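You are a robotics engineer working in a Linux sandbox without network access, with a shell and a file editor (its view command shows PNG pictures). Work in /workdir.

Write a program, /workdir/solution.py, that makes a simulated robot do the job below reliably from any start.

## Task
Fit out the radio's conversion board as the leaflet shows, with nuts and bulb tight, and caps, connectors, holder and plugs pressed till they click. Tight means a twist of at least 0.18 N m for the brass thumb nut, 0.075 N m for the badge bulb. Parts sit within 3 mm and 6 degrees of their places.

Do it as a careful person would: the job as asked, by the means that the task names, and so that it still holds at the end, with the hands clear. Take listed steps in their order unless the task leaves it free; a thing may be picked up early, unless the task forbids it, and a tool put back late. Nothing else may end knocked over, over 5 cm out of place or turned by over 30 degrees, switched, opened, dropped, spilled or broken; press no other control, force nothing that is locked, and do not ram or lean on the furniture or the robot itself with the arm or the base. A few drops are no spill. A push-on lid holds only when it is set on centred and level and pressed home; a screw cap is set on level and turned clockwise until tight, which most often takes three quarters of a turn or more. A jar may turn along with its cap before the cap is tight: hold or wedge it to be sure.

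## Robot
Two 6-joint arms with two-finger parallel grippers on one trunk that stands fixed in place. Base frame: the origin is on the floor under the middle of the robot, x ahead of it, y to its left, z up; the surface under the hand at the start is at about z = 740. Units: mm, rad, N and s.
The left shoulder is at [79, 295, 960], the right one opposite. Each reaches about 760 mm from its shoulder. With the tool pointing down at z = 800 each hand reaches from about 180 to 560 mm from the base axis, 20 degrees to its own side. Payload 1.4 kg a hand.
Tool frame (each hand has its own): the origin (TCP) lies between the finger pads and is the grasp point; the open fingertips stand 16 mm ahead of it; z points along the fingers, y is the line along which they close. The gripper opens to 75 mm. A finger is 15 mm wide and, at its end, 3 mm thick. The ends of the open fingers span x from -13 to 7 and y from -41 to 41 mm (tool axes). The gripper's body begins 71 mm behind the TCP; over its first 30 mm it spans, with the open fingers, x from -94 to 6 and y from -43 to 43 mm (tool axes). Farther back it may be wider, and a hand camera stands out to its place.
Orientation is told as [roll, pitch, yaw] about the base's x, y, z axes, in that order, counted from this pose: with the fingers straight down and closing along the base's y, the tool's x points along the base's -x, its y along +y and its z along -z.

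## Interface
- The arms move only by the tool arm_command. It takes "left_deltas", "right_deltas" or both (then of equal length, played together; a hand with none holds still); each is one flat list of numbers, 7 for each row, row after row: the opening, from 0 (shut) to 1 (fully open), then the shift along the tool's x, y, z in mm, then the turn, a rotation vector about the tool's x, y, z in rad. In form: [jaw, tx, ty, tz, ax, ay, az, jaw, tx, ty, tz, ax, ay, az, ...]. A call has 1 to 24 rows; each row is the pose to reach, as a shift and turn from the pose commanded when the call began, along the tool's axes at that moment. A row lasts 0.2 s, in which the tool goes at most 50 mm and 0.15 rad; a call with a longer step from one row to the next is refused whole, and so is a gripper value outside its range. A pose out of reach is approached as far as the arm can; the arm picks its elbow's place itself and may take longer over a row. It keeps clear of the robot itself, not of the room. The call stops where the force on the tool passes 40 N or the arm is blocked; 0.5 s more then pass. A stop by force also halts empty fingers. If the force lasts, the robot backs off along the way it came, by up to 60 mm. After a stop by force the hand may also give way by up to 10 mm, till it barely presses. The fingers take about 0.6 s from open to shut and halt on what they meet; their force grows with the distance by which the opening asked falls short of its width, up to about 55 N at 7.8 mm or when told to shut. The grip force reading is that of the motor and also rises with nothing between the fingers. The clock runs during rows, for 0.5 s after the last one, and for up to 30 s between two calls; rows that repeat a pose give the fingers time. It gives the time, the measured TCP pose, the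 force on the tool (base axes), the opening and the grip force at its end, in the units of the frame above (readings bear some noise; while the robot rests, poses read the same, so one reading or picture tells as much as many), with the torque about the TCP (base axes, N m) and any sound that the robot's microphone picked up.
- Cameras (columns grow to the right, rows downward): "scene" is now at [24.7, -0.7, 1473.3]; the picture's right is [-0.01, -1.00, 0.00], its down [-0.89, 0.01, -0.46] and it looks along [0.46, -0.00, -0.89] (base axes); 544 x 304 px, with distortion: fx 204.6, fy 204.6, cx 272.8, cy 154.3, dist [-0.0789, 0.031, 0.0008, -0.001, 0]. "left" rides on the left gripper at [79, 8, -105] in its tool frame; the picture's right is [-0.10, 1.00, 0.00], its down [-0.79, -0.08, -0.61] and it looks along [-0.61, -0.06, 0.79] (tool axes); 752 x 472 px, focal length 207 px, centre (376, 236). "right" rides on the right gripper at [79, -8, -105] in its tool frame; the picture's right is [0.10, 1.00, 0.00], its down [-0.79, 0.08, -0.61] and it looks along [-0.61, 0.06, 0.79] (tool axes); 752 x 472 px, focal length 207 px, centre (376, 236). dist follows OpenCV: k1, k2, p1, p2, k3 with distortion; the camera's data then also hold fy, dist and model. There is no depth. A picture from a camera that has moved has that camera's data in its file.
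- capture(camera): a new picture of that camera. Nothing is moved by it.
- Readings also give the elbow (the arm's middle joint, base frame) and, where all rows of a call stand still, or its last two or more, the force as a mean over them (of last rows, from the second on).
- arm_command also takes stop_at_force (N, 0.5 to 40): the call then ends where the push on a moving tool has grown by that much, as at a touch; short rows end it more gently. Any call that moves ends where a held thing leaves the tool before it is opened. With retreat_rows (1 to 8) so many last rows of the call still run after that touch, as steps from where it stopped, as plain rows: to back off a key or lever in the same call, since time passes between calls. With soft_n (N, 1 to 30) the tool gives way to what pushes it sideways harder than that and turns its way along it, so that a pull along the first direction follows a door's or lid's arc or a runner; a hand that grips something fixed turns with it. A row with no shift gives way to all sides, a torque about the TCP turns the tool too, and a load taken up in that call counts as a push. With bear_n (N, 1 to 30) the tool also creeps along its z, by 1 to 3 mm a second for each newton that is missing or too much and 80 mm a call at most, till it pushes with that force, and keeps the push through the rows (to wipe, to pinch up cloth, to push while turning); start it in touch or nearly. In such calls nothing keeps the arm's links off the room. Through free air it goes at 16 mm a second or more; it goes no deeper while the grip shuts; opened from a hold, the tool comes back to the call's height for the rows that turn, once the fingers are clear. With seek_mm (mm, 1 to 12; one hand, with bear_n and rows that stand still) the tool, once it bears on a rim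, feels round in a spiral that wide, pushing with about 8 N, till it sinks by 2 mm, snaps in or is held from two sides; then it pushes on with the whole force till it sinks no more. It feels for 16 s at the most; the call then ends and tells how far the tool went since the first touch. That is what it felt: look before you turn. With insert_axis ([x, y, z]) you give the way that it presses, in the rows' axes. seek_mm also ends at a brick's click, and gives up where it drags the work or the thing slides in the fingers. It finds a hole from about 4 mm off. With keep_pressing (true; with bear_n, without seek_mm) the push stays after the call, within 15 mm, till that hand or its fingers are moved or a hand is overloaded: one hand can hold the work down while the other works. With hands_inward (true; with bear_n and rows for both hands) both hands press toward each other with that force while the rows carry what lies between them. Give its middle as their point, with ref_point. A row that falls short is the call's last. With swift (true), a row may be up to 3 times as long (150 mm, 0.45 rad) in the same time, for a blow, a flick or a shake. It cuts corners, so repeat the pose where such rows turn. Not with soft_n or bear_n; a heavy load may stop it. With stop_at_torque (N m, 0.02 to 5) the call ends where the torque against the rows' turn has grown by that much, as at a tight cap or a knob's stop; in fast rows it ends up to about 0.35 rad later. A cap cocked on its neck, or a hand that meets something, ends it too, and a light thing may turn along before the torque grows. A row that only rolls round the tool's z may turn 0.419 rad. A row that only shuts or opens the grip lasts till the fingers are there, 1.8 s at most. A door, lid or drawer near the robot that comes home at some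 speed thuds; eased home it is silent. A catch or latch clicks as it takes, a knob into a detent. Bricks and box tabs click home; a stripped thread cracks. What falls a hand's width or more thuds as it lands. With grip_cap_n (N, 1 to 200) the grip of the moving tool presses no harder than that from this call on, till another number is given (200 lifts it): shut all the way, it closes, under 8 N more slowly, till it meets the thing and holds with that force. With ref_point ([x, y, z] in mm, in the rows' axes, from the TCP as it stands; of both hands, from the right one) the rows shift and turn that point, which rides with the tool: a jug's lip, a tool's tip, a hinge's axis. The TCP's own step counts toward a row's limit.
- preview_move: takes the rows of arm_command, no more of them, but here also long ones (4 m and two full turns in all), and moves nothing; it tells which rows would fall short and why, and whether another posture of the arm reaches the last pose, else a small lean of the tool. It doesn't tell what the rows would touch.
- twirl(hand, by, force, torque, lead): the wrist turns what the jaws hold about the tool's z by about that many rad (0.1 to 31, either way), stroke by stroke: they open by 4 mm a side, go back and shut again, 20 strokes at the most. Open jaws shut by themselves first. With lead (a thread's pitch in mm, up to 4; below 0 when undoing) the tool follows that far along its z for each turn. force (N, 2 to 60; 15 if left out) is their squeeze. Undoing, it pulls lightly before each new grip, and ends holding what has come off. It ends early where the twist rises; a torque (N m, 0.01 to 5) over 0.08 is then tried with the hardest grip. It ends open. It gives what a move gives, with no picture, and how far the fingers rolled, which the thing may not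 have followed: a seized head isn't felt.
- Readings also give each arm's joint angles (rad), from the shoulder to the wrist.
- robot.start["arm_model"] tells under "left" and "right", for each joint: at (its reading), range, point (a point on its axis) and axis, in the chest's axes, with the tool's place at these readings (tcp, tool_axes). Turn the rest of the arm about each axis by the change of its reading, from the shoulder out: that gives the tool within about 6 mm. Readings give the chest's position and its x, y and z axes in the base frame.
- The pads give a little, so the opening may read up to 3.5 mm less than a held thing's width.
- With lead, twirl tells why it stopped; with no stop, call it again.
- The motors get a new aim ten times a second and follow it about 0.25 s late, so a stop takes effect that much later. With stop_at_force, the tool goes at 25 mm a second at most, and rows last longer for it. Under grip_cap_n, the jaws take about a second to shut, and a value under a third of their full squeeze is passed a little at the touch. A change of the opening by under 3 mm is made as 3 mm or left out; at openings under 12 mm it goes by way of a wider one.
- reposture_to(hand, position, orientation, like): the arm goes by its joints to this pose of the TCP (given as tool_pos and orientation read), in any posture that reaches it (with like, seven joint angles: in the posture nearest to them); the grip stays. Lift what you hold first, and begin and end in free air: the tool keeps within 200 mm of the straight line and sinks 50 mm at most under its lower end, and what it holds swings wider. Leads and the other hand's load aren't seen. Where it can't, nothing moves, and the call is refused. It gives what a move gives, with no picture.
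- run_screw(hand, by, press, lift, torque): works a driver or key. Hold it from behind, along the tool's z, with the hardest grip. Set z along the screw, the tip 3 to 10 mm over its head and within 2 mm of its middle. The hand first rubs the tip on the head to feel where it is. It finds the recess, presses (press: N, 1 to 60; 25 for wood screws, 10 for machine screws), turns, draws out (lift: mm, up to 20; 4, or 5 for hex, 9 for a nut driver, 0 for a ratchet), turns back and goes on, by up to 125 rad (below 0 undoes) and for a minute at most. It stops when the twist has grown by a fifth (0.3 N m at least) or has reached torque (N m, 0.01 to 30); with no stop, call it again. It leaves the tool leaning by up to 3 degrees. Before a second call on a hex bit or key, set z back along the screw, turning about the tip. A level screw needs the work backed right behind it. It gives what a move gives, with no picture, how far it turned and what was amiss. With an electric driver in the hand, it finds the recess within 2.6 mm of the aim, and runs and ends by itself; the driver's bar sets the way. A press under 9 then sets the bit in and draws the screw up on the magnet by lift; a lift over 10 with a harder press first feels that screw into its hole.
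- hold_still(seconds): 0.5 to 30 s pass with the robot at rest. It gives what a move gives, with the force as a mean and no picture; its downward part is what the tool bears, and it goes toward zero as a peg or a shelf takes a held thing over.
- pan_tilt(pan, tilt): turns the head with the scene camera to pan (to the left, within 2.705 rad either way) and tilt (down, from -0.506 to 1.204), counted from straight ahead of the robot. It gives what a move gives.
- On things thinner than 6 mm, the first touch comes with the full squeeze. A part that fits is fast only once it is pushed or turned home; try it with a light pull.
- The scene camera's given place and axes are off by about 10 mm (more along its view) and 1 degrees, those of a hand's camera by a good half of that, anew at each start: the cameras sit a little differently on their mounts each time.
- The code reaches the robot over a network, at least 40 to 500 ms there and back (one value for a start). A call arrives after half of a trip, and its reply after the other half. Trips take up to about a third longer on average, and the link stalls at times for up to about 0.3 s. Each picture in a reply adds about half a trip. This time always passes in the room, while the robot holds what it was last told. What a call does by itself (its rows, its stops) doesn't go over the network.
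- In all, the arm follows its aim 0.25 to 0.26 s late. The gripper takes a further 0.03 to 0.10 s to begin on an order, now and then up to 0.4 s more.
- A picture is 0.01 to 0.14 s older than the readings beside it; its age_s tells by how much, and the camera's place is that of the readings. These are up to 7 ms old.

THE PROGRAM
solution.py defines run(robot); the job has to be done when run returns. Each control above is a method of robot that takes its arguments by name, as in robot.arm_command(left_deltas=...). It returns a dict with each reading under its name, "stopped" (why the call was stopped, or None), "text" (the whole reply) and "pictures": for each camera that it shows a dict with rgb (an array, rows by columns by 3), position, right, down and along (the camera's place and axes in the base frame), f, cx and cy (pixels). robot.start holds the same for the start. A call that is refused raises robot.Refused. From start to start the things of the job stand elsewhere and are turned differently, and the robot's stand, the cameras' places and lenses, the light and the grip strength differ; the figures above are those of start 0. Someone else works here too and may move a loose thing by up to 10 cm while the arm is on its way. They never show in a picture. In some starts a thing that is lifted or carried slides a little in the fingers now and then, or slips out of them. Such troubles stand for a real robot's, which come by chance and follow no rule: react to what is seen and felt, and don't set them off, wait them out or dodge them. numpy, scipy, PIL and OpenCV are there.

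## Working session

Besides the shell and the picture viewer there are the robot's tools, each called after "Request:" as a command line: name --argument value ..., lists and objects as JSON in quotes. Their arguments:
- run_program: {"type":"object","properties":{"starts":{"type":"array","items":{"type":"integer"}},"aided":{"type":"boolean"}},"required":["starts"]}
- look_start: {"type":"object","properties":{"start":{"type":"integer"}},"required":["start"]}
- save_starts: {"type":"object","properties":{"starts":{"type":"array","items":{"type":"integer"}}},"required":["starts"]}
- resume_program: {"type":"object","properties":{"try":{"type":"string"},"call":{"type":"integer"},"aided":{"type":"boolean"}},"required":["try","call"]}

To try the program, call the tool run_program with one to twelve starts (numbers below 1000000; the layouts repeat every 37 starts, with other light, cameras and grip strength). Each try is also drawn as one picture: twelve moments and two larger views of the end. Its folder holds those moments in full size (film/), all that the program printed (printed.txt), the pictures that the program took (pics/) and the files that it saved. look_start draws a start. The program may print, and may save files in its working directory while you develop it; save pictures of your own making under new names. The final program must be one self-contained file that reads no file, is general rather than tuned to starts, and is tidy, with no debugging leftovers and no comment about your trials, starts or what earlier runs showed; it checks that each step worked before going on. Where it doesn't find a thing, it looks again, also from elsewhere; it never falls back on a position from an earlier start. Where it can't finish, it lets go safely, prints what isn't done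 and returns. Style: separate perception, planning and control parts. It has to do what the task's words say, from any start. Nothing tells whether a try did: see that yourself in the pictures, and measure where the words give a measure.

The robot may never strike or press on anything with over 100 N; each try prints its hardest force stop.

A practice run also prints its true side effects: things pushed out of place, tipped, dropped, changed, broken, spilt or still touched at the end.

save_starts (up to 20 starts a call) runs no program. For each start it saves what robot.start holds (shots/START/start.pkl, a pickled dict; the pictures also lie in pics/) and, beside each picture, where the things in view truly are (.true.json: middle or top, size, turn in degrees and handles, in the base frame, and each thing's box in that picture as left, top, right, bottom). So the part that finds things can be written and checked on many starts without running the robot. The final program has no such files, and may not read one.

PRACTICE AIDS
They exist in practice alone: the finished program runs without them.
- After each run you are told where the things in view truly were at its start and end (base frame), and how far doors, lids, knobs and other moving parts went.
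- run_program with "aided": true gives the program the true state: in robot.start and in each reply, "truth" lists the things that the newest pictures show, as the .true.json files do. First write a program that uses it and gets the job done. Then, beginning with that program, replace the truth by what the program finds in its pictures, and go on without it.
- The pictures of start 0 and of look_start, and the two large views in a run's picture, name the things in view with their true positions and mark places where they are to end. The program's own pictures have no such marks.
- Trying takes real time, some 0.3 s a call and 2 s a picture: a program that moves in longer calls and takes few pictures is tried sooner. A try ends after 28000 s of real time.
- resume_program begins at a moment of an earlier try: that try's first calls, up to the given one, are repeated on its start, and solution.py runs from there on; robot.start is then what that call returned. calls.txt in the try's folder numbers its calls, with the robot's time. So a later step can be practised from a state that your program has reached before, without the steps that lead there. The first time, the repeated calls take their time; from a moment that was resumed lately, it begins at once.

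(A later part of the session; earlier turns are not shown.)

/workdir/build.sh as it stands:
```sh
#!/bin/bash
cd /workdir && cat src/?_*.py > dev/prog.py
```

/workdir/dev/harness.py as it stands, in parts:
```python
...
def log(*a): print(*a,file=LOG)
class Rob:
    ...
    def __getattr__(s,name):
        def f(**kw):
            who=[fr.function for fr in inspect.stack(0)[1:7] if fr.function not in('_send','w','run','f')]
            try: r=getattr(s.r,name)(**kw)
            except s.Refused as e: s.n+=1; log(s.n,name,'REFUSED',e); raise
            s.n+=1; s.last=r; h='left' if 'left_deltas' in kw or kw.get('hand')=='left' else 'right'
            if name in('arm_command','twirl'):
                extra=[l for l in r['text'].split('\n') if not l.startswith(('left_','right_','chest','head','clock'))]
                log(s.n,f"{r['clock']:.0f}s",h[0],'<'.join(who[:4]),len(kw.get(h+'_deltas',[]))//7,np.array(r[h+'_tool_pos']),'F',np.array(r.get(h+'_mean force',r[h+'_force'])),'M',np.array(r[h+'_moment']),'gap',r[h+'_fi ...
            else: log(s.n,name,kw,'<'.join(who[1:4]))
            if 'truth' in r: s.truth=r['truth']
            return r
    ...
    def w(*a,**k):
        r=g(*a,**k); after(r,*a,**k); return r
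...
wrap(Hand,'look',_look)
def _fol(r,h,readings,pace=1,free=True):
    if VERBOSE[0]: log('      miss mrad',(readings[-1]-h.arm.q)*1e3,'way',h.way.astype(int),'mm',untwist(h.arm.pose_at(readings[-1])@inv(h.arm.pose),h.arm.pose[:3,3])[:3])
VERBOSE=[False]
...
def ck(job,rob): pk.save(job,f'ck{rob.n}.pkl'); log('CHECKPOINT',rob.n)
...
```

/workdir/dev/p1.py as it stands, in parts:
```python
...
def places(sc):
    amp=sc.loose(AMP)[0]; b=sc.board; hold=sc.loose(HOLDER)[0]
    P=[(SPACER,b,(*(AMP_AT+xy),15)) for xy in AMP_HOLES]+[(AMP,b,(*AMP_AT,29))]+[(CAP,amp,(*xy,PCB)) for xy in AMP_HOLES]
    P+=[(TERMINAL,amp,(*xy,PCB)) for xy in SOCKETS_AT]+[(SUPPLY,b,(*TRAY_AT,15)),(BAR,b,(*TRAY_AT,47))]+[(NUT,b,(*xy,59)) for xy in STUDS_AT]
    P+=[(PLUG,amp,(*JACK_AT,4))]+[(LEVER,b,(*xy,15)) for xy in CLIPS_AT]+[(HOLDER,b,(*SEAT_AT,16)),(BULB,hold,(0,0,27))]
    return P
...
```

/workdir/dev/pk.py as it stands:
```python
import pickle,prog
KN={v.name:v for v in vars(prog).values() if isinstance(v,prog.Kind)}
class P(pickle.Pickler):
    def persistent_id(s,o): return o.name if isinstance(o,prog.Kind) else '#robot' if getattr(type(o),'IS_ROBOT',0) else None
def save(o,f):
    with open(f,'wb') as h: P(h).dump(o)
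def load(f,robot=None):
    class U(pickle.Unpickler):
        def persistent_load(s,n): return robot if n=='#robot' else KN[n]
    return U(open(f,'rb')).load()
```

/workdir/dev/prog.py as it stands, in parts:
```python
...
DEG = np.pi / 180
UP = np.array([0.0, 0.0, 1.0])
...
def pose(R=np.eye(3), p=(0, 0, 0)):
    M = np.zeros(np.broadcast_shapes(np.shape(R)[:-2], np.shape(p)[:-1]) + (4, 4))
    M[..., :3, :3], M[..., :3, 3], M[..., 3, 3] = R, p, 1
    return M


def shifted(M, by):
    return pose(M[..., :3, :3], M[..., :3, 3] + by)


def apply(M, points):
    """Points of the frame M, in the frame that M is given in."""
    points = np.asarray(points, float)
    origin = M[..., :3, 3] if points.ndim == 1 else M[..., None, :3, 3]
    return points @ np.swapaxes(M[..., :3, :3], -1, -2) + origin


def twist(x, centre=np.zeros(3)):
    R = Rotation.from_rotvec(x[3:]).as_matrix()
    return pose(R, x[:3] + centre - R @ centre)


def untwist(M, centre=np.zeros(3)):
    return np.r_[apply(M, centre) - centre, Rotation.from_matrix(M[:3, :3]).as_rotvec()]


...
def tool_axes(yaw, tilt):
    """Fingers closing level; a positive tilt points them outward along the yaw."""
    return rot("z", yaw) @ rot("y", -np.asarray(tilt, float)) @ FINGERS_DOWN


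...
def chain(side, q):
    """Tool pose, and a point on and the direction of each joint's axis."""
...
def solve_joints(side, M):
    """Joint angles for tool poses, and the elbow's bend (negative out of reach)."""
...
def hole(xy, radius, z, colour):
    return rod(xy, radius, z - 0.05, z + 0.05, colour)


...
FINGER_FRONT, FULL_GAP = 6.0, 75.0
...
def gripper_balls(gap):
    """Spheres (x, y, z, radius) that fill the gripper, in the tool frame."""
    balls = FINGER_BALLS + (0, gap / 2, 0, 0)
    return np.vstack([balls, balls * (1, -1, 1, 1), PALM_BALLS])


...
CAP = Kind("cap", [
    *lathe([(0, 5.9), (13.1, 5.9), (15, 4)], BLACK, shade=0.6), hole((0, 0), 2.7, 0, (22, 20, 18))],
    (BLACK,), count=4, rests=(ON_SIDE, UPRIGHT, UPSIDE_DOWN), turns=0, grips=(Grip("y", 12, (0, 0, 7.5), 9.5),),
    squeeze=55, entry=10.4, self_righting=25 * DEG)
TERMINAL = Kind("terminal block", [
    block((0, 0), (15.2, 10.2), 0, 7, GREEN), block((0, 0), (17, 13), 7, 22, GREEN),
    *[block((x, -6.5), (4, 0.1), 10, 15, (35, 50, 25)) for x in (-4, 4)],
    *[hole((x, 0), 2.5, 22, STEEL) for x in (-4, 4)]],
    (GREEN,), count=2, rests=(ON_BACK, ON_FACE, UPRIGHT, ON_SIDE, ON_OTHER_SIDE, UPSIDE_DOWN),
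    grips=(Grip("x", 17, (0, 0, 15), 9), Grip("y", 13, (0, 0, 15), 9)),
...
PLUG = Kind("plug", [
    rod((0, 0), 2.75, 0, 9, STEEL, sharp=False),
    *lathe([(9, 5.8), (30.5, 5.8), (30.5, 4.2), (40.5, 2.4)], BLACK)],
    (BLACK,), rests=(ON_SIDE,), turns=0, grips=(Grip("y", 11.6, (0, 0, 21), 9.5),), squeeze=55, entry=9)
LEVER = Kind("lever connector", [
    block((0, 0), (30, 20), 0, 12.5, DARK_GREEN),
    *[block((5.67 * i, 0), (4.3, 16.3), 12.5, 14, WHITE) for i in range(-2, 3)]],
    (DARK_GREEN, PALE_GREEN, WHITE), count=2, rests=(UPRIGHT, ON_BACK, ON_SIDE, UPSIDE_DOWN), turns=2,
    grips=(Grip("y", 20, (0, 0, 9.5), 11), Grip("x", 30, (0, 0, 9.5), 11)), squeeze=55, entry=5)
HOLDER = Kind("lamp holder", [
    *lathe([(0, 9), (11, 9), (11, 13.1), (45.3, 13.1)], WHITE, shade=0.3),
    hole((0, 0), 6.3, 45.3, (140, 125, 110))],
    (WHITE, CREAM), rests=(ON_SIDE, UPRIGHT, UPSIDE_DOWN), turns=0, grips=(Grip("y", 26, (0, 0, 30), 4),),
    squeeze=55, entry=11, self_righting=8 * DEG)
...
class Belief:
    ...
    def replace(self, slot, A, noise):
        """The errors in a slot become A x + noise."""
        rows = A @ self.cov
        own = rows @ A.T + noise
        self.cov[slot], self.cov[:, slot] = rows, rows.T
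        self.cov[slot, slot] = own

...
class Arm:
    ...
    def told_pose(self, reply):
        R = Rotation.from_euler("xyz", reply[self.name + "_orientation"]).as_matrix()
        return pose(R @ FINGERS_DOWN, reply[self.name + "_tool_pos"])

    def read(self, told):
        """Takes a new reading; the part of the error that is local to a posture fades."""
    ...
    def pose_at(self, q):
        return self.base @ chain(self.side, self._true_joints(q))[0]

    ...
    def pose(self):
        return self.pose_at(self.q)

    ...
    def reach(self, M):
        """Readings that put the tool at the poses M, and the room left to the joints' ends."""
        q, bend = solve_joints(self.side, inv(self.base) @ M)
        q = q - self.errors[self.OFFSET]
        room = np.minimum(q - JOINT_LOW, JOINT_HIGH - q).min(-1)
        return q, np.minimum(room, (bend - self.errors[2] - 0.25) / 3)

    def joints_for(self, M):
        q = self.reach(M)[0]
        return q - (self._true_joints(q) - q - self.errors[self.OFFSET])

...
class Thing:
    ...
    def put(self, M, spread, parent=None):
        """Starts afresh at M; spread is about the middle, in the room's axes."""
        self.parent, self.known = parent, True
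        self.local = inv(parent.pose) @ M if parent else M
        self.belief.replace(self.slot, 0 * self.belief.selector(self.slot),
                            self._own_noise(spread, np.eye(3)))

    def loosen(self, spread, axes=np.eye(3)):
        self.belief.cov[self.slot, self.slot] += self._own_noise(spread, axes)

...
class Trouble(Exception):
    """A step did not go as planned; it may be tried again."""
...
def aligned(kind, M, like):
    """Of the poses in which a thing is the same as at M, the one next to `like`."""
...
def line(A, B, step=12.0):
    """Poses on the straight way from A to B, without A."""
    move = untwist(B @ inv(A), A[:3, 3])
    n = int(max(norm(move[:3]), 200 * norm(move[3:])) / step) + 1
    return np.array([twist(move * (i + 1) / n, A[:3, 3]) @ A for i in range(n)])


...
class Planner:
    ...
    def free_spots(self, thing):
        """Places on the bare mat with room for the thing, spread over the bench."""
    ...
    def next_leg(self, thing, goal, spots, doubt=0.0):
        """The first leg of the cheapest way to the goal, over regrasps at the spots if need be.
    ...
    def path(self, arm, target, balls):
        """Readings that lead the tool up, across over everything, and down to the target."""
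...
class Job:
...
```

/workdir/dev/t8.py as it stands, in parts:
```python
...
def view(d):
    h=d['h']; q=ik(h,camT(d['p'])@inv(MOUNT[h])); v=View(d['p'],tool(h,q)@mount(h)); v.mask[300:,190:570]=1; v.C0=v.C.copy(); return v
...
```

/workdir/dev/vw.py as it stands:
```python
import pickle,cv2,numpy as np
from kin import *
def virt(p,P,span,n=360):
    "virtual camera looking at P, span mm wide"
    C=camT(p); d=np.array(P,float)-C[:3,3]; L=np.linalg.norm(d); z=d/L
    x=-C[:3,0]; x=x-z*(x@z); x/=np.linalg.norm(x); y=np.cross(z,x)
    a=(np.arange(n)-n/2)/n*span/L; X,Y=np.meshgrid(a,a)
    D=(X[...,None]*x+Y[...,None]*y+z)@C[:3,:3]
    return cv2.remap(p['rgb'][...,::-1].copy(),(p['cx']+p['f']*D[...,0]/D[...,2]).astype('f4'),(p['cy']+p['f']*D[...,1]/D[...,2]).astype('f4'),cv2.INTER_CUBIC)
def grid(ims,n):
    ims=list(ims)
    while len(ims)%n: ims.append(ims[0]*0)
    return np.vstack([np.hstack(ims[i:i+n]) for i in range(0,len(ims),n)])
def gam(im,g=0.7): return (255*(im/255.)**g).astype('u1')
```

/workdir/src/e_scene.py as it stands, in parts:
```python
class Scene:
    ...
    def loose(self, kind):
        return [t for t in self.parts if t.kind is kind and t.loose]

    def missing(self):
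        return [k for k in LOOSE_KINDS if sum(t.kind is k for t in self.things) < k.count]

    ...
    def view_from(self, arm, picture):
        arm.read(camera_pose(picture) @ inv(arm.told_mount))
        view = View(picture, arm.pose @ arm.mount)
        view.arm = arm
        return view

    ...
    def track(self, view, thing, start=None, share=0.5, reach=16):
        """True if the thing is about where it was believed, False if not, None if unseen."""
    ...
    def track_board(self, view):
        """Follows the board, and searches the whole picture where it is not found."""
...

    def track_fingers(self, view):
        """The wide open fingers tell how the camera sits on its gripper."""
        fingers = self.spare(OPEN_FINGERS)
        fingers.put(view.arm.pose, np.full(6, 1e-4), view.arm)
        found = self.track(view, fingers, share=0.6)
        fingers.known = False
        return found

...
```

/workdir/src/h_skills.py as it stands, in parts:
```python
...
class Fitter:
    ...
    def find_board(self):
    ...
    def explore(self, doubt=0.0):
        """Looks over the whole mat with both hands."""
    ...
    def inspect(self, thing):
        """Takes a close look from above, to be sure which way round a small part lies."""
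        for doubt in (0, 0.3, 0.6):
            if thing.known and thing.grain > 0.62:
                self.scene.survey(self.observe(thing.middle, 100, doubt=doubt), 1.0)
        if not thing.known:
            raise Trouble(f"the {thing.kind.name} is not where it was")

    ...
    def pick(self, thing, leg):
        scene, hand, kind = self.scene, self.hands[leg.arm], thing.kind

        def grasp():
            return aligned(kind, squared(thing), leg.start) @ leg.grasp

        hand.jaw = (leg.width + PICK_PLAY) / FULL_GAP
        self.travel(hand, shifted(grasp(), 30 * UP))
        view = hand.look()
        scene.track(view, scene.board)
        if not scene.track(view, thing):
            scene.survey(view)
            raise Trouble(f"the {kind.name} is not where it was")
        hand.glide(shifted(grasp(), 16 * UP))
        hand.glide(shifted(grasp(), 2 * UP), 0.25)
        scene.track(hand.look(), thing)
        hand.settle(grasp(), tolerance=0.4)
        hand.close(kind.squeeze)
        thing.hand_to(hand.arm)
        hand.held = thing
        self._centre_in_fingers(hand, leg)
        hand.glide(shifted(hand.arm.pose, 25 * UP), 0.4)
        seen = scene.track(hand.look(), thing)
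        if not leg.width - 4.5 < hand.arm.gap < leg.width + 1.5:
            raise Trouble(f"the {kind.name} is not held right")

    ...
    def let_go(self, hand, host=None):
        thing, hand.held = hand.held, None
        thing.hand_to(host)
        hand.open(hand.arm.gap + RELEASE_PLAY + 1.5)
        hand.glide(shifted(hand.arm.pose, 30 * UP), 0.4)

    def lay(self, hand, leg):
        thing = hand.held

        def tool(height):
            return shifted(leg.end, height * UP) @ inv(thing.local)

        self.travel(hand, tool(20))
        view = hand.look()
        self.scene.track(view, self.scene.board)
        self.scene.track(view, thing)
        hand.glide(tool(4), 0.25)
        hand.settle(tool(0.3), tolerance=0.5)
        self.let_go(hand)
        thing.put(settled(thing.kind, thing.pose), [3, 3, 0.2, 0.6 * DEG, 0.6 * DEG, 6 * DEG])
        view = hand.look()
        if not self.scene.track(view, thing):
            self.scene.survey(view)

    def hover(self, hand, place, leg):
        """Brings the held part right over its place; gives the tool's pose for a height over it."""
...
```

View /workdir/v/a.png

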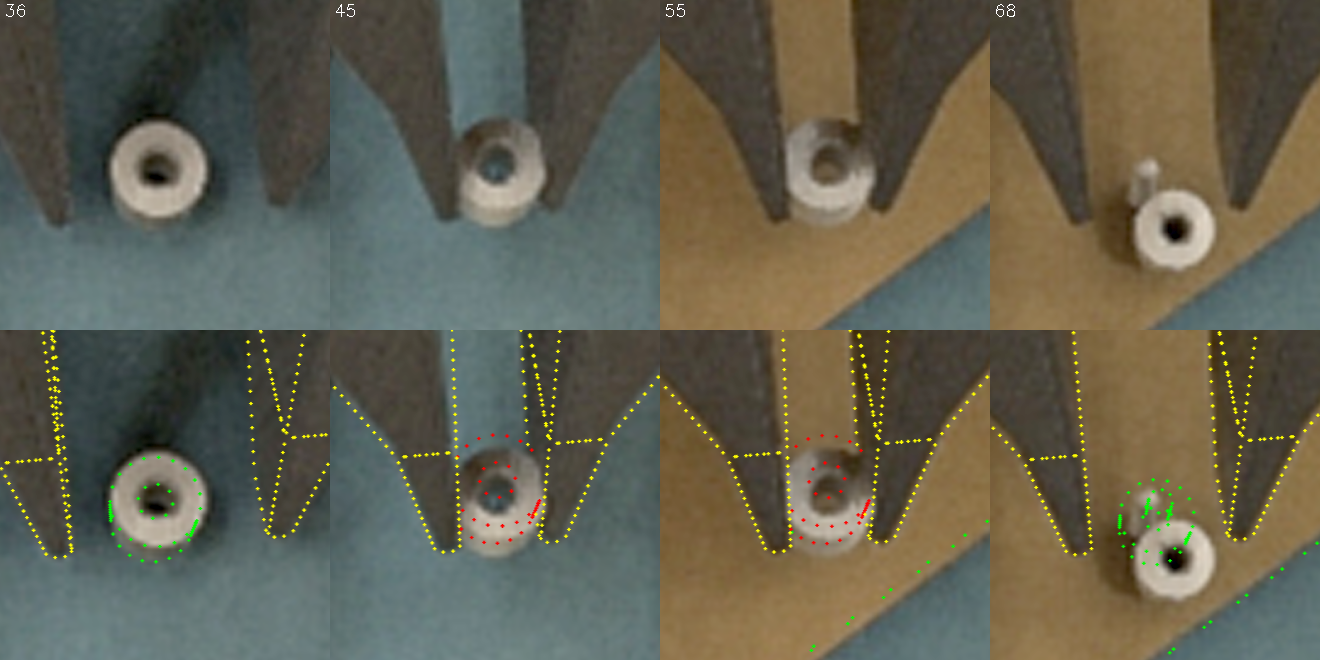

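```bash
cd /workdir && cat > src/g_control.py <<'EOF'
# ======================================================================================
# Control: one hand
# ======================================================================================

class Hand:
    """Drives one arm so that its true tool, not its command, goes where it is sent."""
    STIFFNESS = np.array([370, 370, 370, 16, 16, 16]) * 1e3     # of the joints, N mm / rad
    ROW_SHIFT, ROW_TURN, ROWS = 42.0, 0.125, 22

    def __init__(self, robot, scene, arm):
        self.robot, self.scene, self.arm = robot, scene, arm
        self.aim = self.told
        self.jaw, self.held, self.parked = 1.0, None, False
        self.force, self.moment, self.report = np.zeros(3), np.zeros(3), ""

    @property
    def told(self):
        return chain(self.arm.side, self.arm.q)[0]

    @property
    def balls(self):
        own = gripper_balls(self.arm.gap)
        if self.held is None:
            return own
        points = apply(self.held.local, self.held.kind.hull)
        return np.vstack([own, np.c_[points, np.zeros(len(points))]])

    @property
    def parking(self):
        return pose(tool_axes(0.7 * self.arm.side, 0), (270, 480 * self.arm.side, 1000))

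    def look(self):
        name = self.arm.name
        return self.scene.view_from(self.arm, self.robot.capture(camera=name)["pictures"][name])

    def _send(self, aims, **options):
        arm, rows = self.arm, []
        for aim in aims:
            rows += [self.jaw, *untwist(inv(self.aim) @ aim)]
        try:
            reply = self.robot.arm_command(**{arm.name + "_deltas": list(map(float, rows))}, **options)
        except self.robot.Refused as refusal:
            raise Trouble(f"move refused: {refusal}")
        arm.read(arm.told_pose(reply))
        arm.gap, self.aim, self.parked = reply[arm.name + "_finger_gap"], aims[-1], False
        self.force = np.array(reply.get(arm.name + "_mean force", reply[arm.name + "_force"]))
        self.moment, self.report = np.array(reply[arm.name + "_moment"]), reply["text"]
        if reply["stopped"] or "bear_n" in options:
            self.aim = self.told
        return reply["stopped"]

    def follow(self, readings, pace=1.0, trust=0.6):
        """Runs through joint readings, easing in and out. The share `trust` of what the
        tool then falls short is made up for in all later moves."""
        readings = np.array([solve_joints(self.arm.side, self.aim)[0], *readings])
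        tools = np.array([chain(self.arm.side, q)[0] for q in readings])
        steps = np.array([untwist(D) for D in inv(tools[:-1]) @ tools[1:]])
        rows = np.maximum(norm(steps[:, :3], axis=1) / self.ROW_SHIFT, norm(steps[:, 3:], axis=1) / self.ROW_TURN)
        along = np.r_[0, np.cumsum(np.maximum(rows, abs(np.diff(readings, axis=0)).max(1) / 0.2) + 1e-6)] / pace
        speeds = np.ones(int(along[-1] + 2.3) if along[-1] > 0.3 else 1)
        speeds[[0, -1]] = 0.5, 0.2
        at = np.cumsum(speeds) / speeds.sum() * along[-1]
        route = np.array([np.interp(at, along, joint) for joint in readings.T]).T
        for part in np.array_split(route, len(route) // (self.ROWS + 1) + 1):
            if stopped := self._send([chain(self.arm.side, q)[0] for q in part]):
                raise Trouble(f"move stopped: {stopped}")
        self.aim = self.aim @ twist(trust * untwist(inv(self.aim) @ self.told))

    def glide(self, target, pace=0.5, trust=0.6):
        """Takes the tool straight to the target."""
        if self.arm.reach(target)[1] < 0:
            raise Trouble("out of reach")
        self.follow([self.arm.joints_for(M) for M in line(self.arm.pose, target)], pace, trust)

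    def settle(self, target, point=(0, 0, 0), tolerance=0.6):
        """Creeps up on the target till a point of the tool frame is within the tolerance."""
        for _ in range(5):
            miss = untwist(target @ inv(self.arm.pose), apply(self.arm.pose, point))
            if norm(miss[:3] * (1, 1, 0.6)) < tolerance and norm(miss[3:]) < 0.8 * DEG:
                break
            self.glide(target)

    def seek(self, force, width):
        """Presses down and feels round for a hole."""
        down = (-UP @ self.arm.pose[:3, :3]).tolist()
        return self._send([self.aim] * 2, bear_n=force, seek_mm=width, insert_axis=down)

    def push(self, target, forces, point):
        """Aims for the target and pushes down at a point of the tool frame, a row for each force."""
        q = self.arm.joints_for(target)
        tool, points, axes = chain(self.arm.side, q)
        lever = (np.cross(apply(tool, point) - points, -UP) * axes).sum(1)
        return self._send([chain(self.arm.side, q + force * lever / self.STIFFNESS)[0] for force in forces])

    def open(self, gap):
        self.jaw = min(gap / FULL_GAP, 1.0)
        self._send([self.aim], grip_cap_n=200)

    def close(self, force):
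        self.jaw = 0.0
        self._send([self.aim] * 2, grip_cap_n=force)


EOF
python - <<'EOF'
s=open('src/h_skills.py').read()
s=s.replace("""        hand.glide(shifted(grasp(), 16 * UP))
        hand.glide(shifted(grasp(), 2 * UP), 0.25)
        scene.track(hand.look(), thing)
        hand.settle(grasp(), tolerance=0.4)
""","""        hand.glide(shifted(grasp(), 16 * UP))
        hand.glide(shifted(grasp(), 0.5 * UP), 0.25)
        scene.track(hand.look(), thing)
        hand.settle(grasp(), tolerance=0.9)
""")
s=s.replace("seen = scene.track(hand.look(), thing)","seen = scene.track_held(hand.look(), thing)")
s=s.replace("""        self.scene.track(view, thing)
        hand.glide(tool(4), 0.25)
        hand.settle(tool(0.3), tolerance=0.5)""","""        self.scene.track_held(view, thing)
        hand.glide(tool(4), 0.25)
        hand.settle(tool(0.3), tolerance=1.0)""")
s=s.replace("""            scene.track(view, thing)
            hand.settle(tool(thing""","""            scene.track_held(view, thing)
            hand.settle(tool(thing""")
open('src/h_skills.py','w').write(s)
s=open('src/e_scene.py').read()
s=s.replace("""    def track_fingers(self, view):""","""    def track_held(self, view, thing):
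        \"\"\"Follows a part in the fingers, between which it may have slid and turned.\"\"\"
        for slid, share in ((0.5, 0.55), (2.5, 0.42), (6, 0.5)):
            before = self.belief.cov.copy()
            thing.loosen(slid * np.array([1, 0.05, 1, 0.1 * DEG, 2.5 * DEG, 0.1 * DEG]), view.arm.pose[:3, :3])
            if self.track(view, thing, share=share):
                return True
            self.belief.cov = before
        return False

    def track_fingers(self, view):""")
open('src/e_scene.py','w').write(s)
s=open('dev/harness.py').read()
s=s.replace("'chest','head','clock'))]","'chest','head','clock','left joints','right joints'))]")
s=s.replace("def _fol(r,h,readings,pace=1,free=True):\n    if VERBOSE[0]: log('      miss mrad',(readings[-1]-h.arm.q)*1e3,'way',h.way.astype(int),'mm',untwist(h.arm.pose_at(readings[-1])@inv(h.arm.pose),h.arm.pose[:3,3])[:3])",
"def _fol(r,h,readings,*a,**k):\n    if VERBOSE[0]: log('      miss',untwist(h.arm.pose_at(readings[-1])@inv(h.arm.pose),h.arm.pose[:3,3])*D)")
s+='''
def bring(job,place,thing=None):
    f=job.fitter
    for n in range(4):
        th=thing or job.scene.loose(place.kind)[0]
        if th.kind in(CAP,TERMINAL): f.inspect(th)
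        leg=job.planner.next_leg(th,place.pose,job.planner.free_spots(th)); hand=f.hands[leg.arm]
        f.pick(th,leg)
        if leg.final: return hand,leg
        f.lay(hand,leg); thing=th
def where(place,th): return untwist(inv(aligned(th.kind,place.pose,th.pose))@th.pose)*D
def finish(job,hand,place):
    th=hand.held; place.part=th; job.fitter.let_go(hand,place.host); th.put(aligned(th.kind,place.pose,th.pose),[1,1,2,.02,.02,.02],place.host)
    v=hand.look(); job.scene.track_board(v); job.scene.track(v,th); log('   rests',where(place,th))
'''
open('dev/harness.py','w').write(s)
EOF
./build.sh; cat > solution.py <<'EOF'
import sys; sys.path.insert(0,'/workdir/dev')
from harness import *
def run(robot):
    rob=Rob(robot); job=Job(rob); f=job.fitter; VERBOSE[0]=True
    f.find_board(); f.explore(); log('missing',[k.name for k in job.scene.missing()]); ck(job,rob)
    for i,place in enumerate(job.places[:5]):
        hand,leg=bring(job,place); tool=f.hover(hand,place,leg); th=hand.held; e=th.kind.entry; ck(job,rob)
        hand.glide(shifted(tool(e+1),(0,(0,2,-2,3,0)[i],0)),.15); log('   is',where(place,th))
        hand.seek(8,5); log('   is',where(place,th)); v=hand.look(); job.scene.track_board(v); job.scene.track_held(v,th); log('   seen',where(place,th))
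        finish(job,hand,place); ck(job,rob)
EOF
```

```text
(no output)
```

Request:
run_program --starts '[0]'

```text
start 0: the program crashed; ended at 179 s after 85 calls; force stops 0; side effects: cb board is still touched; picture: runs/014_start0/film.png
truly, at the start (base frame, mm): conversion board middle [476.0, 76.0, 778.0], turned -93.0 degrees; red amplifier module middle [549.0, -167.0, 751.0], turned 16.0 degrees; white spacer middle [516.0, -88.0, 747.0], turned 147.0 degrees; white spacer middle [610.0, 142.0, 747.0], turned 158.0 degrees; white spacer middle [439.0, -207.0, 747.0], turned -79.0 degrees; black power supply middle [541.0, 311.0, 756.0], turned 31.0 degrees; wooden clamp bar middle [300.0, 186.0, 746.0], turned -160.0 degrees; black post cap middle [442.0, -302.0, 746.0], turned -131.0 degrees; black post cap middle [299.0, -71.0, 746.0], turned 76.0 degrees; black post cap middle [486.0, -254.0, 746.0], turned -111.0 degrees; black post cap middle [341.0, -92.0, 746.0], turned -155.0 degrees; green terminal block middle [288.0, -139.0, 746.0], turned 174.0 degrees; green terminal block middle [610.0, -39.0, 746.0], turned -128.0 degrees; brass thumb nut middle [308.0, 108.0, 747.0], turned 12.0 degrees; brass thumb nut middle [414.0, 281.0, 747.0], turned -105.0 degrees; green lever connector middle [386.0, 399.0, 747.0], turned 0.0 degrees
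truly, at the end (base frame, mm): conversion board middle [476.0, 76.0, 778.0], turned -93.0 degrees; red amplifier module middle [549.0, -167.0, 751.0], turned 16.0 degrees; white spacer middle [516.0, -88.0, 747.0], turned 147.0 degrees; white spacer middle [591.0, -93.0, 747.0], turned -108.0 degrees; white spacer middle [470.0, 188.0, 762.0], turned -68.0 degrees; white spacer middle [465.0, 89.0, 762.0], turned 178.0 degrees; black power supply middle [541.0, 311.0, 756.0], turned 31.0 degrees; wooden clamp bar middle [300.0, 186.0, 746.0], turned -160.0 degrees; black post cap middle [299.0, -71.0, 746.0], turned 76.0 degrees; black post cap middle [341.0, -92.0, 746.0], turned -155.0 degrees; green terminal block middle [288.0, -139.0, 746.0], turned 174.0 degrees; green terminal block middle [610.0, -39.0, 746.0], turned -128.0 degrees; brass thumb nut middle [308.0, 108.0, 747.0], turned 12.0 degrees; brass thumb nut middle [414.0, 281.0, 747.0], turned -105.0 degrees; green lever connector middle [386.0, 399.0, 747.0], turned 0.0 degrees; green lever connector middle [653.0, 399.0, 747.0], turned 119.0 degrees
Traceback (most recent call last):
  File "solution.py", line 10, in run
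    finish(job,hand,place); ck(job,rob)
    ~~~~~~^^^^^^^^^^^^^^^^
  File "/workdir/dev/harness.py", line 64, in finish
    th=hand.held; place.part=th; job.fitter.let_go(hand,place.host); th.put(aligned(th.kind,place.pose,th.pose),[1,1,2,.02,.02,.02],place.host)
                                 ~~~~~~~~~~~~~~~~~^^^^^^^^^^^^^^^^^
  File "/workdir/dev/prog.py", line 1715, in let_go
    hand.glide(shifted(hand.arm.pose, 30 * UP), 0.4)
    ~~~~~~~~~~^^^^^^^^^^^^^^^^^^^^^^^^^^^^^^^^^^^^^^
  File "/workdir/dev/prog.py", line 1577, in glide
    raise Trouble("out of reach")
prog.Trouble: out of reach
```

```bash
cd /workdir && awk '/CHECKPOINT/{n++} n==1' runs/014_start0/log.txt | grep "miss\|track" | cut -c1-130; grep "LEG\| is \|seek\|seen\|rests" runs/014_start0/log.txt | cut -c1-330
```

```text
      miss [-1.04  0.89 -0.37  0.09  0.16 -0.41]
      miss [-0.58 -0.3  -1.66 -0.34  0.07 -0.29]
      track board False (679, 0.46, 17.4, array([ 0.37, -2.58,  1.28, -0.2 ,  0.03,  0.04]))
      track spacer True (45, 0.96, 7.9, array([ 0.76, -2.24,  2.79,  1.17, -0.12,  0.29]))
      miss [-1.7  -1.01 -1.1  -0.27  0.16 -0.2 ]
      miss [-1.07 -1.08 -1.06  0.01 -0.14 -0.22]
      track spacer True (53, 0.94, 3.9, array([ 0.16, -1.13,  5.97, -0.11,  0.17, -0.27]))
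      miss [ 0.36 -1.04  1.1  -0.03 -0.34 -0.2 ]
      miss [-2.05  0.02 -1.62  0.08  0.24  0.11]
      miss [ 0.04 -0.39  1.29  0.24  0.12  0.12]
      miss [ 0.28  0.63  1.4   0.03 -0.1   0.04]
      track spacer True (37, 0.78, 0.8, array([ 0.13, -0.15,  0.36,  1.46,  0.31,  0.  ]))
      miss [ 0.09 -0.2  -1.45  0.44  0.04 -0.15]
      track board True (490, 0.62, 2.2, array([-0.44, -0.33, -0.28,  0.11, -0.03,  0.01]))
      track spacer True (37, 0.81, 1.3, array([ 0.04,  0.28,  0.88,  0.12,  1.11, -0.01]))
      miss [-0.36  0.75 -0.42  0.34 -0.1   0.05]
      miss [ 0.72 -0.35 -0.11  0.29 -0.19  0.02]
      miss [ 0.47  0.07 -0.05  0.09  0.04  0.16]
      track board True (462, 0.66, 13.3, array([-0.46, -0.86,  0.07, -0.1 , -0.11, -0.02]))
      track spacer True (36, 0.86, 0.5, array([-0.01,  0.07,  0.38,  0.21,  0.85, -0.  ]))
      miss [-0.49  0.56 -0.46 -0.14 -0.12  0.28]
      miss [-0.48  0.47  0.02 -0.24  0.15 -0.06]
      miss [-0.29 -0.64  0.62 -0.25  0.14 -0.06]
      miss [-0.09  0.07  0.83 -0.24  0.14 -0.06]
  LEG spacer [610. 147. 747.] left cost 1.7 yaw 105 tilt -20 -> yaw -123 tilt -20 final width 12
   is [ 0.23 -1.92 27.59 -0.12  0.28  0.  ]
55 118s l seek<<module><_run_code<_run_module_as_main 2 [465.  192.  765.7] F [-2.27 -2.58  9.89] M [ 0.1  -0.09 -0.05] gap 10.9 33.2 the left tool went since the first touch: [0.5, 0.4, -0.1]
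   is [-3.24 -1.22 -2.57 -0.44  0.45 -0.  ]
   seen [-0.69  1.31 -1.56 -0.26 -0.81  0.  ]
   rests [-1.02  1.41 -0.41 -0.11 -0.3   0.  ]
  LEG spacer [ 440. -203.  747.] right cost 1.6 yaw -90 tilt -15 -> yaw 163 tilt -15 final width 12
   is [-0.28 -3.62 28.64 -0.31  0.22  0.  ]
83 177s r seek<<module><_run_code<_run_module_as_main 2 [459.4  94.3 777.6] F [-3.4  -1.59  9.33] M [-0.04  0.04 -0.09] gap 10.4 32.3 the right tool went since the first touch: [0.3, 0.3, 0.0]
   is [-4.63 -2.61 -0.61  3.13  2.61  0.  ]
   seen [-1.88  0.23  0.57  3.29  1.39  0.  ]
```

```bash
cd /workdir && python - <<'EOF'
s=open('src/g_control.py').read()
s=s.replace("""        if self.arm.reach(target)[1] < 0:
            raise Trouble("out of reach")
""","")
open('src/g_control.py','w').write(s)
s=open('dev/harness.py').read()
s+='''
def put_rest(job,hand,place,tool):
    th=hand.held; e=th.kind.entry
    for off in ((0,0),(0,0),(2,0),(-2,0),(0,2),(0,-2)):
        o=np.r_[off,0]; low=max(e-8,-1)
        hand.glide(shifted(tool(low),o),.15,0); w=where(place,th); log('   peck',off,w)
        if w[2]<low+3: break
        hand.glide(shifted(tool(e+3),o),.3,0); v=hand.look(); job.scene.track_board(v); job.scene.track_held(v,th); hand.settle(shifted(tool(e+3),o),th.local[:3,3])
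    if low>0: hand.glide(shifted(tool(-.5),o),.2,0); log('   down',where(place,th))
def put_click(job,hand,place,tool):
    th=hand.held; e=th.kind.entry
    for h in np.arange(e-2,-3,-3.): hand.glide(tool(h),.15,0); log('   h',h,where(place,th))
    T=tool(-1)
    for F in (4,8,12,16,20,25,30):
        if 'click' in hand.report: break
        hand.push(T,[F-2,F,F,F],th.local[:3,3]); log('   F',F,where(place,th))
    hand.look(); hand.push(T,[8,0,0],th.local[:3,3]); v=hand.look(); job.scene.track_board(v); job.scene.track_held(v,th); log('   seen',where(place,th))
'''
open('dev/harness.py','w').write(s)
EOF
./build.sh; cat > solution.py <<'EOF'
import sys; sys.path.insert(0,'/workdir/dev')
from harness import *
def run(robot):
    rob=Rob(robot); job=Job(rob); f=job.fitter
    f.find_board(); f.explore(); log('missing',[k.name for k in job.scene.missing()]); ck(job,rob)
    for i,place in enumerate(job.places[:13]):
        hand,leg=bring(job,place); tool=f.hover(hand,place,leg); ck(job,rob)
        (put_click if place.kind in(CAP,TERMINAL,LEVER,PLUG,HOLDER) else put_rest)(job,hand,place,tool)
        finish(job,hand,place); ck(job,rob)
EOF
```

```text
(no output)
```

Request:
run_program --starts '[0]'

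```text
start 0: the program crashed; ended at 473 s after 328 calls; force stops 0; side effects: cb cap0 is still touched; picture: runs/015_start0/film.png
truly, at the start (base frame, mm): conversion board middle [476.0, 76.0, 778.0], turned -93.0 degrees; red amplifier module middle [549.0, -167.0, 751.0], turned 16.0 degrees; white spacer middle [516.0, -88.0, 747.0], turned 147.0 degrees; white spacer middle [610.0, 142.0, 747.0], turned 158.0 degrees; white spacer middle [439.0, -207.0, 747.0], turned -79.0 degrees; black power supply middle [541.0, 311.0, 756.0], turned 31.0 degrees; wooden clamp bar middle [300.0, 186.0, 746.0], turned -160.0 degrees; black post cap middle [442.0, -302.0, 746.0], turned -131.0 degrees; black post cap middle [299.0, -71.0, 746.0], turned 76.0 degrees; black post cap middle [486.0, -254.0, 746.0], turned -111.0 degrees; black post cap middle [341.0, -92.0, 746.0], turned -155.0 degrees; green terminal block middle [288.0, -139.0, 746.0], turned 174.0 degrees; green terminal block middle [610.0, -39.0, 746.0], turned -128.0 degrees; brass thumb nut middle [308.0, 108.0, 747.0], turned 12.0 degrees; brass thumb nut middle [414.0, 281.0, 747.0], turned -105.0 degrees; green lever connector middle [386.0, 399.0, 747.0], turned 0.0 degrees
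truly, at the end (base frame, mm): conversion board middle [433.0, -25.0, 778.0], turned -97.0 degrees; red amplifier module middle [396.0, 42.0, 780.0], turned -97.0 degrees; white spacer middle [359.0, -3.0, 762.0], turned 20.0 degrees; white spacer middle [371.0, 94.0, 762.0], turned -103.0 degrees; white spacer middle [422.0, -11.0, 762.0], turned 170.0 degrees; black power supply middle [541.0, 311.0, 756.0], turned 31.0 degrees; wooden clamp bar middle [300.0, 186.0, 746.0], turned -160.0 degrees; black post cap middle [371.0, 91.0, 800.0], turned -144.0 degrees; black post cap middle [423.0, -11.0, 778.0], turned 147.0 degrees; black post cap middle [486.0, -254.0, 746.0], turned -111.0 degrees; black post cap middle [435.0, 86.0, 778.0], turned -121.0 degrees; green terminal block middle [288.0, -139.0, 746.0], turned 174.0 degrees; green terminal block middle [610.0, -39.0, 746.0], turned -128.0 degrees; brass thumb nut middle [308.0, 108.0, 747.0], turned 12.0 degrees; brass thumb nut middle [414.0, 281.0, 747.0], turned -105.0 degrees; green lever connector middle [386.0, 399.0, 747.0], turned 0.0 degrees
Traceback (most recent call last):
  File "solution.py", line 7, in run
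    hand,leg=bring(job,place); tool=f.hover(hand,place,leg); ck(job,rob)
                                    ~~~~~~~^^^^^^^^^^^^^^^^
  File "/workdir/dev/prog.py", line 1745, in hover
    raise Trouble("the board is not seen")
prog.Trouble: the board is not seen
```

```bash
cd /workdir && grep "LEG\|peck\|down \|seen\|rests\|CHECK\|   h \|   F \|click\|heard\|sound" runs/015_start0/log.txt | cut -c1-200
```

```text
CHECKPOINT 30
  LEG spacer [610. 142. 747.] left cost 1.7 yaw 105 tilt -20 -> yaw -123 tilt -20 final width 12
CHECKPOINT 54
   peck (0, 0) [ 0.16 -0.13 21.55 -0.59 -0.27 -0.  ]
   peck (0, 0) [ 0.7   0.54 19.74 -0.26 -0.31 -0.  ]
   down [ 0.59  0.24  1.61 -0.53 -0.32 -0.  ]
   rests [ 0.68 -0.94 -0.54  0.45  0.36 -0.  ]
CHECKPOINT 63
  LEG spacer [ 438. -207.  747.] right cost 1.5 yaw -90 tilt -15 -> yaw 162 tilt -15 final width 12
CHECKPOINT 89
   peck (0, 0) [-3.01 -0.68 19.41 -0.23  0.45  0.  ]
   down [-1.45 -1.58  1.63 -0.06  0.44  0.  ]
   rests [-0.68  0.13 -0.35  0.01 -0.14  0.  ]
CHECKPOINT 94
  LEG spacer [591. -93. 747.] right cost 1.8 yaw 46 tilt 30 -> yaw 57 tilt 30 final width 12
CHECKPOINT 117
   peck (0, 0) [ 0.66 -0.66 16.69 -0.28 -0.5  -0.  ]
   down [ 0.33 -0.18  1.14 -0.3  -0.63 -0.  ]
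   rests [ 0.11 -0.3   0.49 -0.12 -0.07 -0.  ]
CHECKPOINT 122
  LEG spacer [516. -88. 747.] right cost 1.4 yaw -75 tilt -0 -> yaw 162 tilt -0 final width 12
CHECKPOINT 147
   peck (0, 0) [-1.12 -0.94 21.57 -0.18  0.15  0.  ]
   peck (0, 0) [-0.   -1.44 21.87 -0.39 -0.15  0.  ]
   peck (2, 0) [-2.57 -0.49 21.48 -0.19  0.2  -0.  ]
   peck (-2, 0) [ 0.81 -1.43 18.72 -0.61  0.38 -0.  ]
   down [ 0.8  -1.84  4.35 -0.34  0.37  0.  ]
   rests [-0.3   0.04 -0.74 -0.1  -0.2   0.  ]
CHECKPOINT 168
  LEG amplifier [ 549. -169.  751.] right cost 1.5 yaw 105 tilt 35 -> yaw -3 tilt 35 final width 38
CHECKPOINT 193
   peck (0, 0) [-0.56  0.36  3.66  0.17  0.08 -0.08]
   down [ 0.12  0.79  0.01  0.16 -0.02 -0.13]
   rests [ 0.37  0.53 -0.07 -0.23 -0.41 -0.2 ]
CHECKPOINT 198
  LEG cap [341. -92. 746.] right cost 2.8 yaw 25 tilt -25 -> yaw 45 tilt 50 [349. 209. 742.] width 12
  LEG cap [349. 211. 748.] left cost 1.3 yaw 75 tilt 0 -> yaw 87 tilt -0 final width 12
CHECKPOINT 237
238 336s l follow<glide<put_click 3 [471.4 187.4 800.7] F [0.  0.  1.5] M [-0.01 -0.02 -0.01] gap 10.7 55.3
   h 8.4 [-1.85  0.52 10.02 -0.08 -0.17 -0.  ]
239 337s l follow<glide<put_click 2 [471.4 187.6 799.4] F [-0.5  0.2  3.5] M [-0.04 -0.01 -0.02] gap 10.7 55.3
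   h 5.4 [-1.63  0.52  8.71 -0.08 -0.17  0.  ]
240 338s l follow<glide<put_click 2 [470.6 187.9 795. ] F [-3.7 -0.1  0.6] M [-0.01  0.05 -0.03] gap 10.7 54.8
   h 2.4000000000000004 [-1.27  1.32  4.3   0.08 -0.33 -0.  ]
241 339s l follow<glide<put_click 2 [471.1 187.9 792.6] F [0.  1.6 2.3] M [0.06 0.02 0.01] gap 10.7 55.2
   h -0.5999999999999996 [-1.22  0.81  1.88  0.09 -0.33 -0.  ]
242 340s l push<put_click<<module><_run_code 4 [471.1 189.1 792.1] F [ 3.47 -0.19  5.23] M [ 0.12 -0.01  0.01] gap 10.7 54.2
   F 4 [-0.06  0.84  1.39 -0.08 -0.17 -0.  ]
243 342s l push<put_click<<module><_run_code 4 [470.8 189.7 791.2] F [-0.82  0.37  9.  ] M [ 0.09  0.02 -0.01] gap 10.7 54.8
   F 8 [ 0.56  1.2   0.47  0.19 -0.21 -0.  ]
244 344s l push<put_click<<module><_run_code 4 [470.5 189.  790.8] F [ 2.21  0.3  11.82] M [ 0.05 -0.03  0.02] gap 10.7 55.4
   F 12 [-0.12  1.46  0.07  0.19 -0.32 -0.  ]
245 345s l push<put_click<<module><_run_code 4 [470.2 189.4 789.5] F [ 1.18  0.62 15.75] M [ 0.18 -0.01 -0.01] gap 10.7 54.8 heard: snap
   F 16 [ 0.33  1.71 -1.2  -0.02 -0.45 -0.  ]
246 346s l push<put_click<<module><_run_code 4 [469.9 189.7 788.6] F [ 1.48  0.46 19.64] M [ 0.1  -0.03  0.03] gap 10.7 55.4
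   F 20 [ 0.66  2.03 -2.1   0.09 -0.56  0.  ]
247 348s l push<put_click<<module><_run_code 4 [469.3 190.4 787.9] F [ 0.28  0.58 22.48] M [ 0.06 -0.08  0.04] gap 10.7 54.8
   F 25 [ 1.37  2.69 -2.82  0.31 -0.6  -0.  ]
248 349s l push<put_click<<module><_run_code 4 [467.8 191.3 786.2] F [ 0.28  0.2  25.59] M [ 0.05 -0.05  0.06] gap 10.7 55.2
   F 30 [ 2.28  4.23 -4.52  0.47 -0.71  0.  ]
249 capture {'camera': 'left'} put_click<<module><_run_code
250 351s l push<put_click<<module><_run_code 3 [471.  188.1 791.4] F [-2.9  1.9 -0.8] M [0.   0.03 0.03] gap 10.4 55.3
251 capture {'camera': 'left'} put_click<<module><_run_code
   seen [-1.35  0.82  0.38 -0.1  -0.06  0.  ]
   rests [-0.23 -0.12 -0.51 -0.09  0.13  0.  ]
CHECKPOINT 254
  LEG cap [298. -70. 746.] right cost 2.7 yaw 76 tilt 45 -> yaw 75 tilt -40 [ 275. -434.  741.] width 12
  LEG cap [ 275. -434.  748.] right cost 1.3 yaw 45 tilt 5 -> yaw 127 tilt 5 final width 12
CHECKPOINT 298
299 429s r follow<glide<put_click 3 [418.9 -11.6 804.1] F [-4.  -3.8  3.1] M [0.03 0.01 0.  ] gap 10.7 55.1
   h 8.4 [-0.44 -0.24  9.46  0.02 -0.23 -0.  ]
300 430s r follow<glide<put_click 2 [420.  -10.5 801.1] F [1.3 1.8 0.6] M [-0.01  0.05 -0.02] gap 10.7 55.3
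   h 5.4 [-0.41 -1.8   6.42 -0.23  0.07  0.  ]
301 432s r follow<glide<put_click 2 [420.2 -10.9 799.7] F [ 0.  -0.9  1.9] M [-0.03  0.04  0.  ] gap 10.7 55.1
   h 2.4000000000000004 [-0.86 -1.71  5.03 -0.23  0.07 -0.  ]
302 433s r follow<glide<put_click 2 [420.1 -11.2 796.4] F [-3.2 -3.4  2.6] M [ 0.03  0.01 -0.02] gap 10.7 54.8
   h -0.5999999999999996 [-1.1  -1.45  1.72 -0.33  0.08 -0.  ]
303 434s r push<put_click<<module><_run_code 4 [420.2 -11.6 795.7] F [-2.59 -2.02  5.8 ] M [ 0.03 -0.01 -0.02] gap 10.7 54.8
   F 4 [-1.51 -1.29  1.02 -0.33  0.14 -0.  ]
304 436s r push<put_click<<module><_run_code 4 [419.4 -11.2 794.8] F [-1.16 -0.81  9.93] M [ 0.05  0.09 -0.01] gap 10.7 55.1
   F 8 [-0.72 -0.9   0.12 -0.12  0.12  0.  ]
305 437s r push<put_click<<module><_run_code 4 [418.9 -10.9 794.3] F [ 2.15  2.49 13.64] M [0.01 0.1  0.03] gap 10.7 55.4
   F 12 [-0.22 -0.69 -0.4  -0.33  0.15  0.  ]
306 439s r push<put_click<<module><_run_code 4 [419.1 -11.6 792.9] F [-1.25 -1.15 14.94] M [ 0.06  0.1  -0.02] gap 10.4 54.9 heard: snap
   F 16 [-0.86 -0.41 -1.78 -0.13  0.02  0.  ]
307 440s r push<put_click<<module><_run_code 4 [419.  -11.6 792.1] F [ 1.18  1.21 19.16] M [ 0.04  0.17 -0.01] gap 10.4 54.6
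   F 20 [-0.86 -0.33 -2.58  0.04  0.12 -0.  ]
308 442s r push<put_click<<module><_run_code 4 [417.9 -10.6 791.3] F [-0.74 -1.1  21.43] M [0.07 0.06 0.07] gap 10.4 55.6
   F 25 [ 0.58 -0.07 -3.38  0.3   0.05 -0.  ]
309 443s r push<put_click<<module><_run_code 4 [416.4 -12.3 789.5] F [ 1.47  1.08 25.3 ] M [ 0.07  0.15 -0.03] gap 10.4 54.6
   F 30 [ 0.14  2.18 -5.17  0.51  0.04 -0.  ]
310 capture {'camera': 'right'} put_click<<module><_run_code
311 445s r push<put_click<<module><_run_code 3 [420.7 -11.2 795.2] F [0.6 1.4 3.8] M [ 0.    0.02 -0.03] gap 10.4 55.2
312 capture {'camera': 'right'} put_click<<module><_run_code
   seen [-0.37 -0.66 -0.08 -0.43 -0.88 -0.  ]
   rests [ 0.17 -0.48 -0.38 -0.09  0.04 -0.  ]
CHECKPOINT 315
  LEG cap [ 439. -302.  746.] right cost 2.3 yaw 49 tilt -30 -> yaw 37 tilt 60 final width 12
```

```bash
cd /workdir
tail -22 runs/015_start0/log.txt | cut -c1-170; grep -n "board" runs/015_start0/log.txt | awk '{print $4,$6}' | tr '\n' ' ' | cut -c1-1500; cd dev; python sv.py 015 $(ls ../runs/015_start0/st/*.pkl | sed 's/.*\///;s/.pkl//' | sort -n | tail -4) s150
```

```text
318 461s r follow<travel<pick<bring 14 [ 442.7 -298.3  786.7] F [-6.5 -2.4  2.1] M [-0.02  0.05  0.01] gap 26.0 0.0
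319 capture {'camera': 'right'} pick<bring<<module>
      track board False (358, 0.19, 5.7, array([-0.96,  0.53,  0.35, -0.  ,  0.18,  0.05]))
      track cap True (51, 1.0, 25.9, array([-0.8 ,  2.05, -1.14, -0.33,  0.59,  0.34]))
320 462s r follow<glide<pick<bring 3 [ 440.9 -295.8  771.4] F [ 1.4 -1.   0.6] M [ 0.02  0.06 -0.02] gap 26.0 0.2
321 464s r follow<glide<pick<bring 3 [ 439.9 -295.4  757.3] F [-4.4 -1.8  2. ] M [ 0.05 -0.01 -0.03] gap 26.0 0.1
322 capture {'camera': 'right'} pick<bring<<module>
      track cap True (59, 0.68, 0.6, array([-0.21, -0.1 ,  0.9 , -0.12,  0.13,  0.15]))
323 465s r follow<glide<settle<pick 1 [ 440.8 -295.7  756.9] F [7.4 1.9 3.2] M [ 0.27  0.03 -0.19] gap 26.0 0.1
324 466s r close<pick<bring<<module> 2 [ 439.5 -295.7  756.3] F [-5.68 -1.25  3.34] M [ 0.06 -0.03 -0.02] gap 10.9 55.1
325 468s r follow<glide<pick<bring 3 [ 439.2 -295.6  777.4] F [-0.3  0.3 -1.8] M [ 0.03 -0.03  0.03] gap 10.9 55.5
326 capture {'camera': 'right'} pick<bring<<module>
      track cap True (42, 1.0, 5.0, array([-0.97, -1.05, -0.67, -0.64,  0.56,  0.12]))
327 473s r follow<travel<hover 20 [357.1  89.8 816.2] F [-1.6 -1.4  2.3] M [-0.07 -0.02  0.02] gap 10.9 54.7
328 capture {'camera': 'right'} hover<<module><_run_code
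      track board False (165, 0.49, 4.6, array([ 0.03, -1.01, -0.33, -0.11, -0.03, -0.07]))
      track board False (161, 0.23, 3.0, array([ 0.14, -0.6 , -0.32, -0.08, -0.02, -0.11]))
      track board False (165, 0.49, 4.6, array([ 0.03, -1.01, -0.33, -0.11, -0.03, -0.07]))
      track board False (875, 0.09, 568.2, array([  3.37,  38.08,   4.01,   0.44,  -0.52, -80.29]))
      track board False (169, 0.51, 1.5, array([ 0.12, -1.15, -0.33, -0.04, -0.02,  0.07]))
      track board False (309, 0.05, 190.4, array([ 40.11, 509.01,   0.31,   0.01,  -0.02, -77.88]))
      track board False (169, 0.51, 1.5, array([ 0.12, -1.15, -0.34, -0.04, -0.02,  0.07]))
follow<find_board<<module> [ follow<find_board<<module> [ True 0.91, True 0.88, True 0.84, True 0.8, True 0.79, None  True 0.82, True 0.75, True 0.76, True 0.68, True 0.64, True 0.64, False 0.23, True 0.67, True 0.66, True 0.68, True 0.66, None  True 0.75, True 0.74, True 0.69, True 0.53, True 0.6, True 0.62, False 0.31, True 0.6, True 0.7, True 0.71, False 0.64, False 0.64, False 0.64, True 0.66, True 0.68, False 0.69, False 0.22, False 0.69, True 0.7, False 0.21, False 0.65, False 0.21, True 0.68, True 0.65, True 0.7, True 0.61, True 0.61, True 0.67, True 0.58, False 0.24, False 0.36, True 0.67, True 0.56, True 0.57, False 0.44, False 0.44, False 0.44, False 0.13, False 0.54, False 0.07, False 0.53, False 0.54, False 0.54, False 0.54, False 0.56, False 0.56, False 0.56, False 0.57, False 0.1, False 0.04, False 0.1, False 0.69, False 0.09, True 0.69, True 0.75, True 0.57, True 0.52, None  True 0.63, None  True 0.68, True 0.62, True 0.6, True 0.71, True 0.79, False 0.19, False 0.49, False 0.23, False 0.49, False 0.09, False 0.51, False 0.05, False 0.51, 
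```

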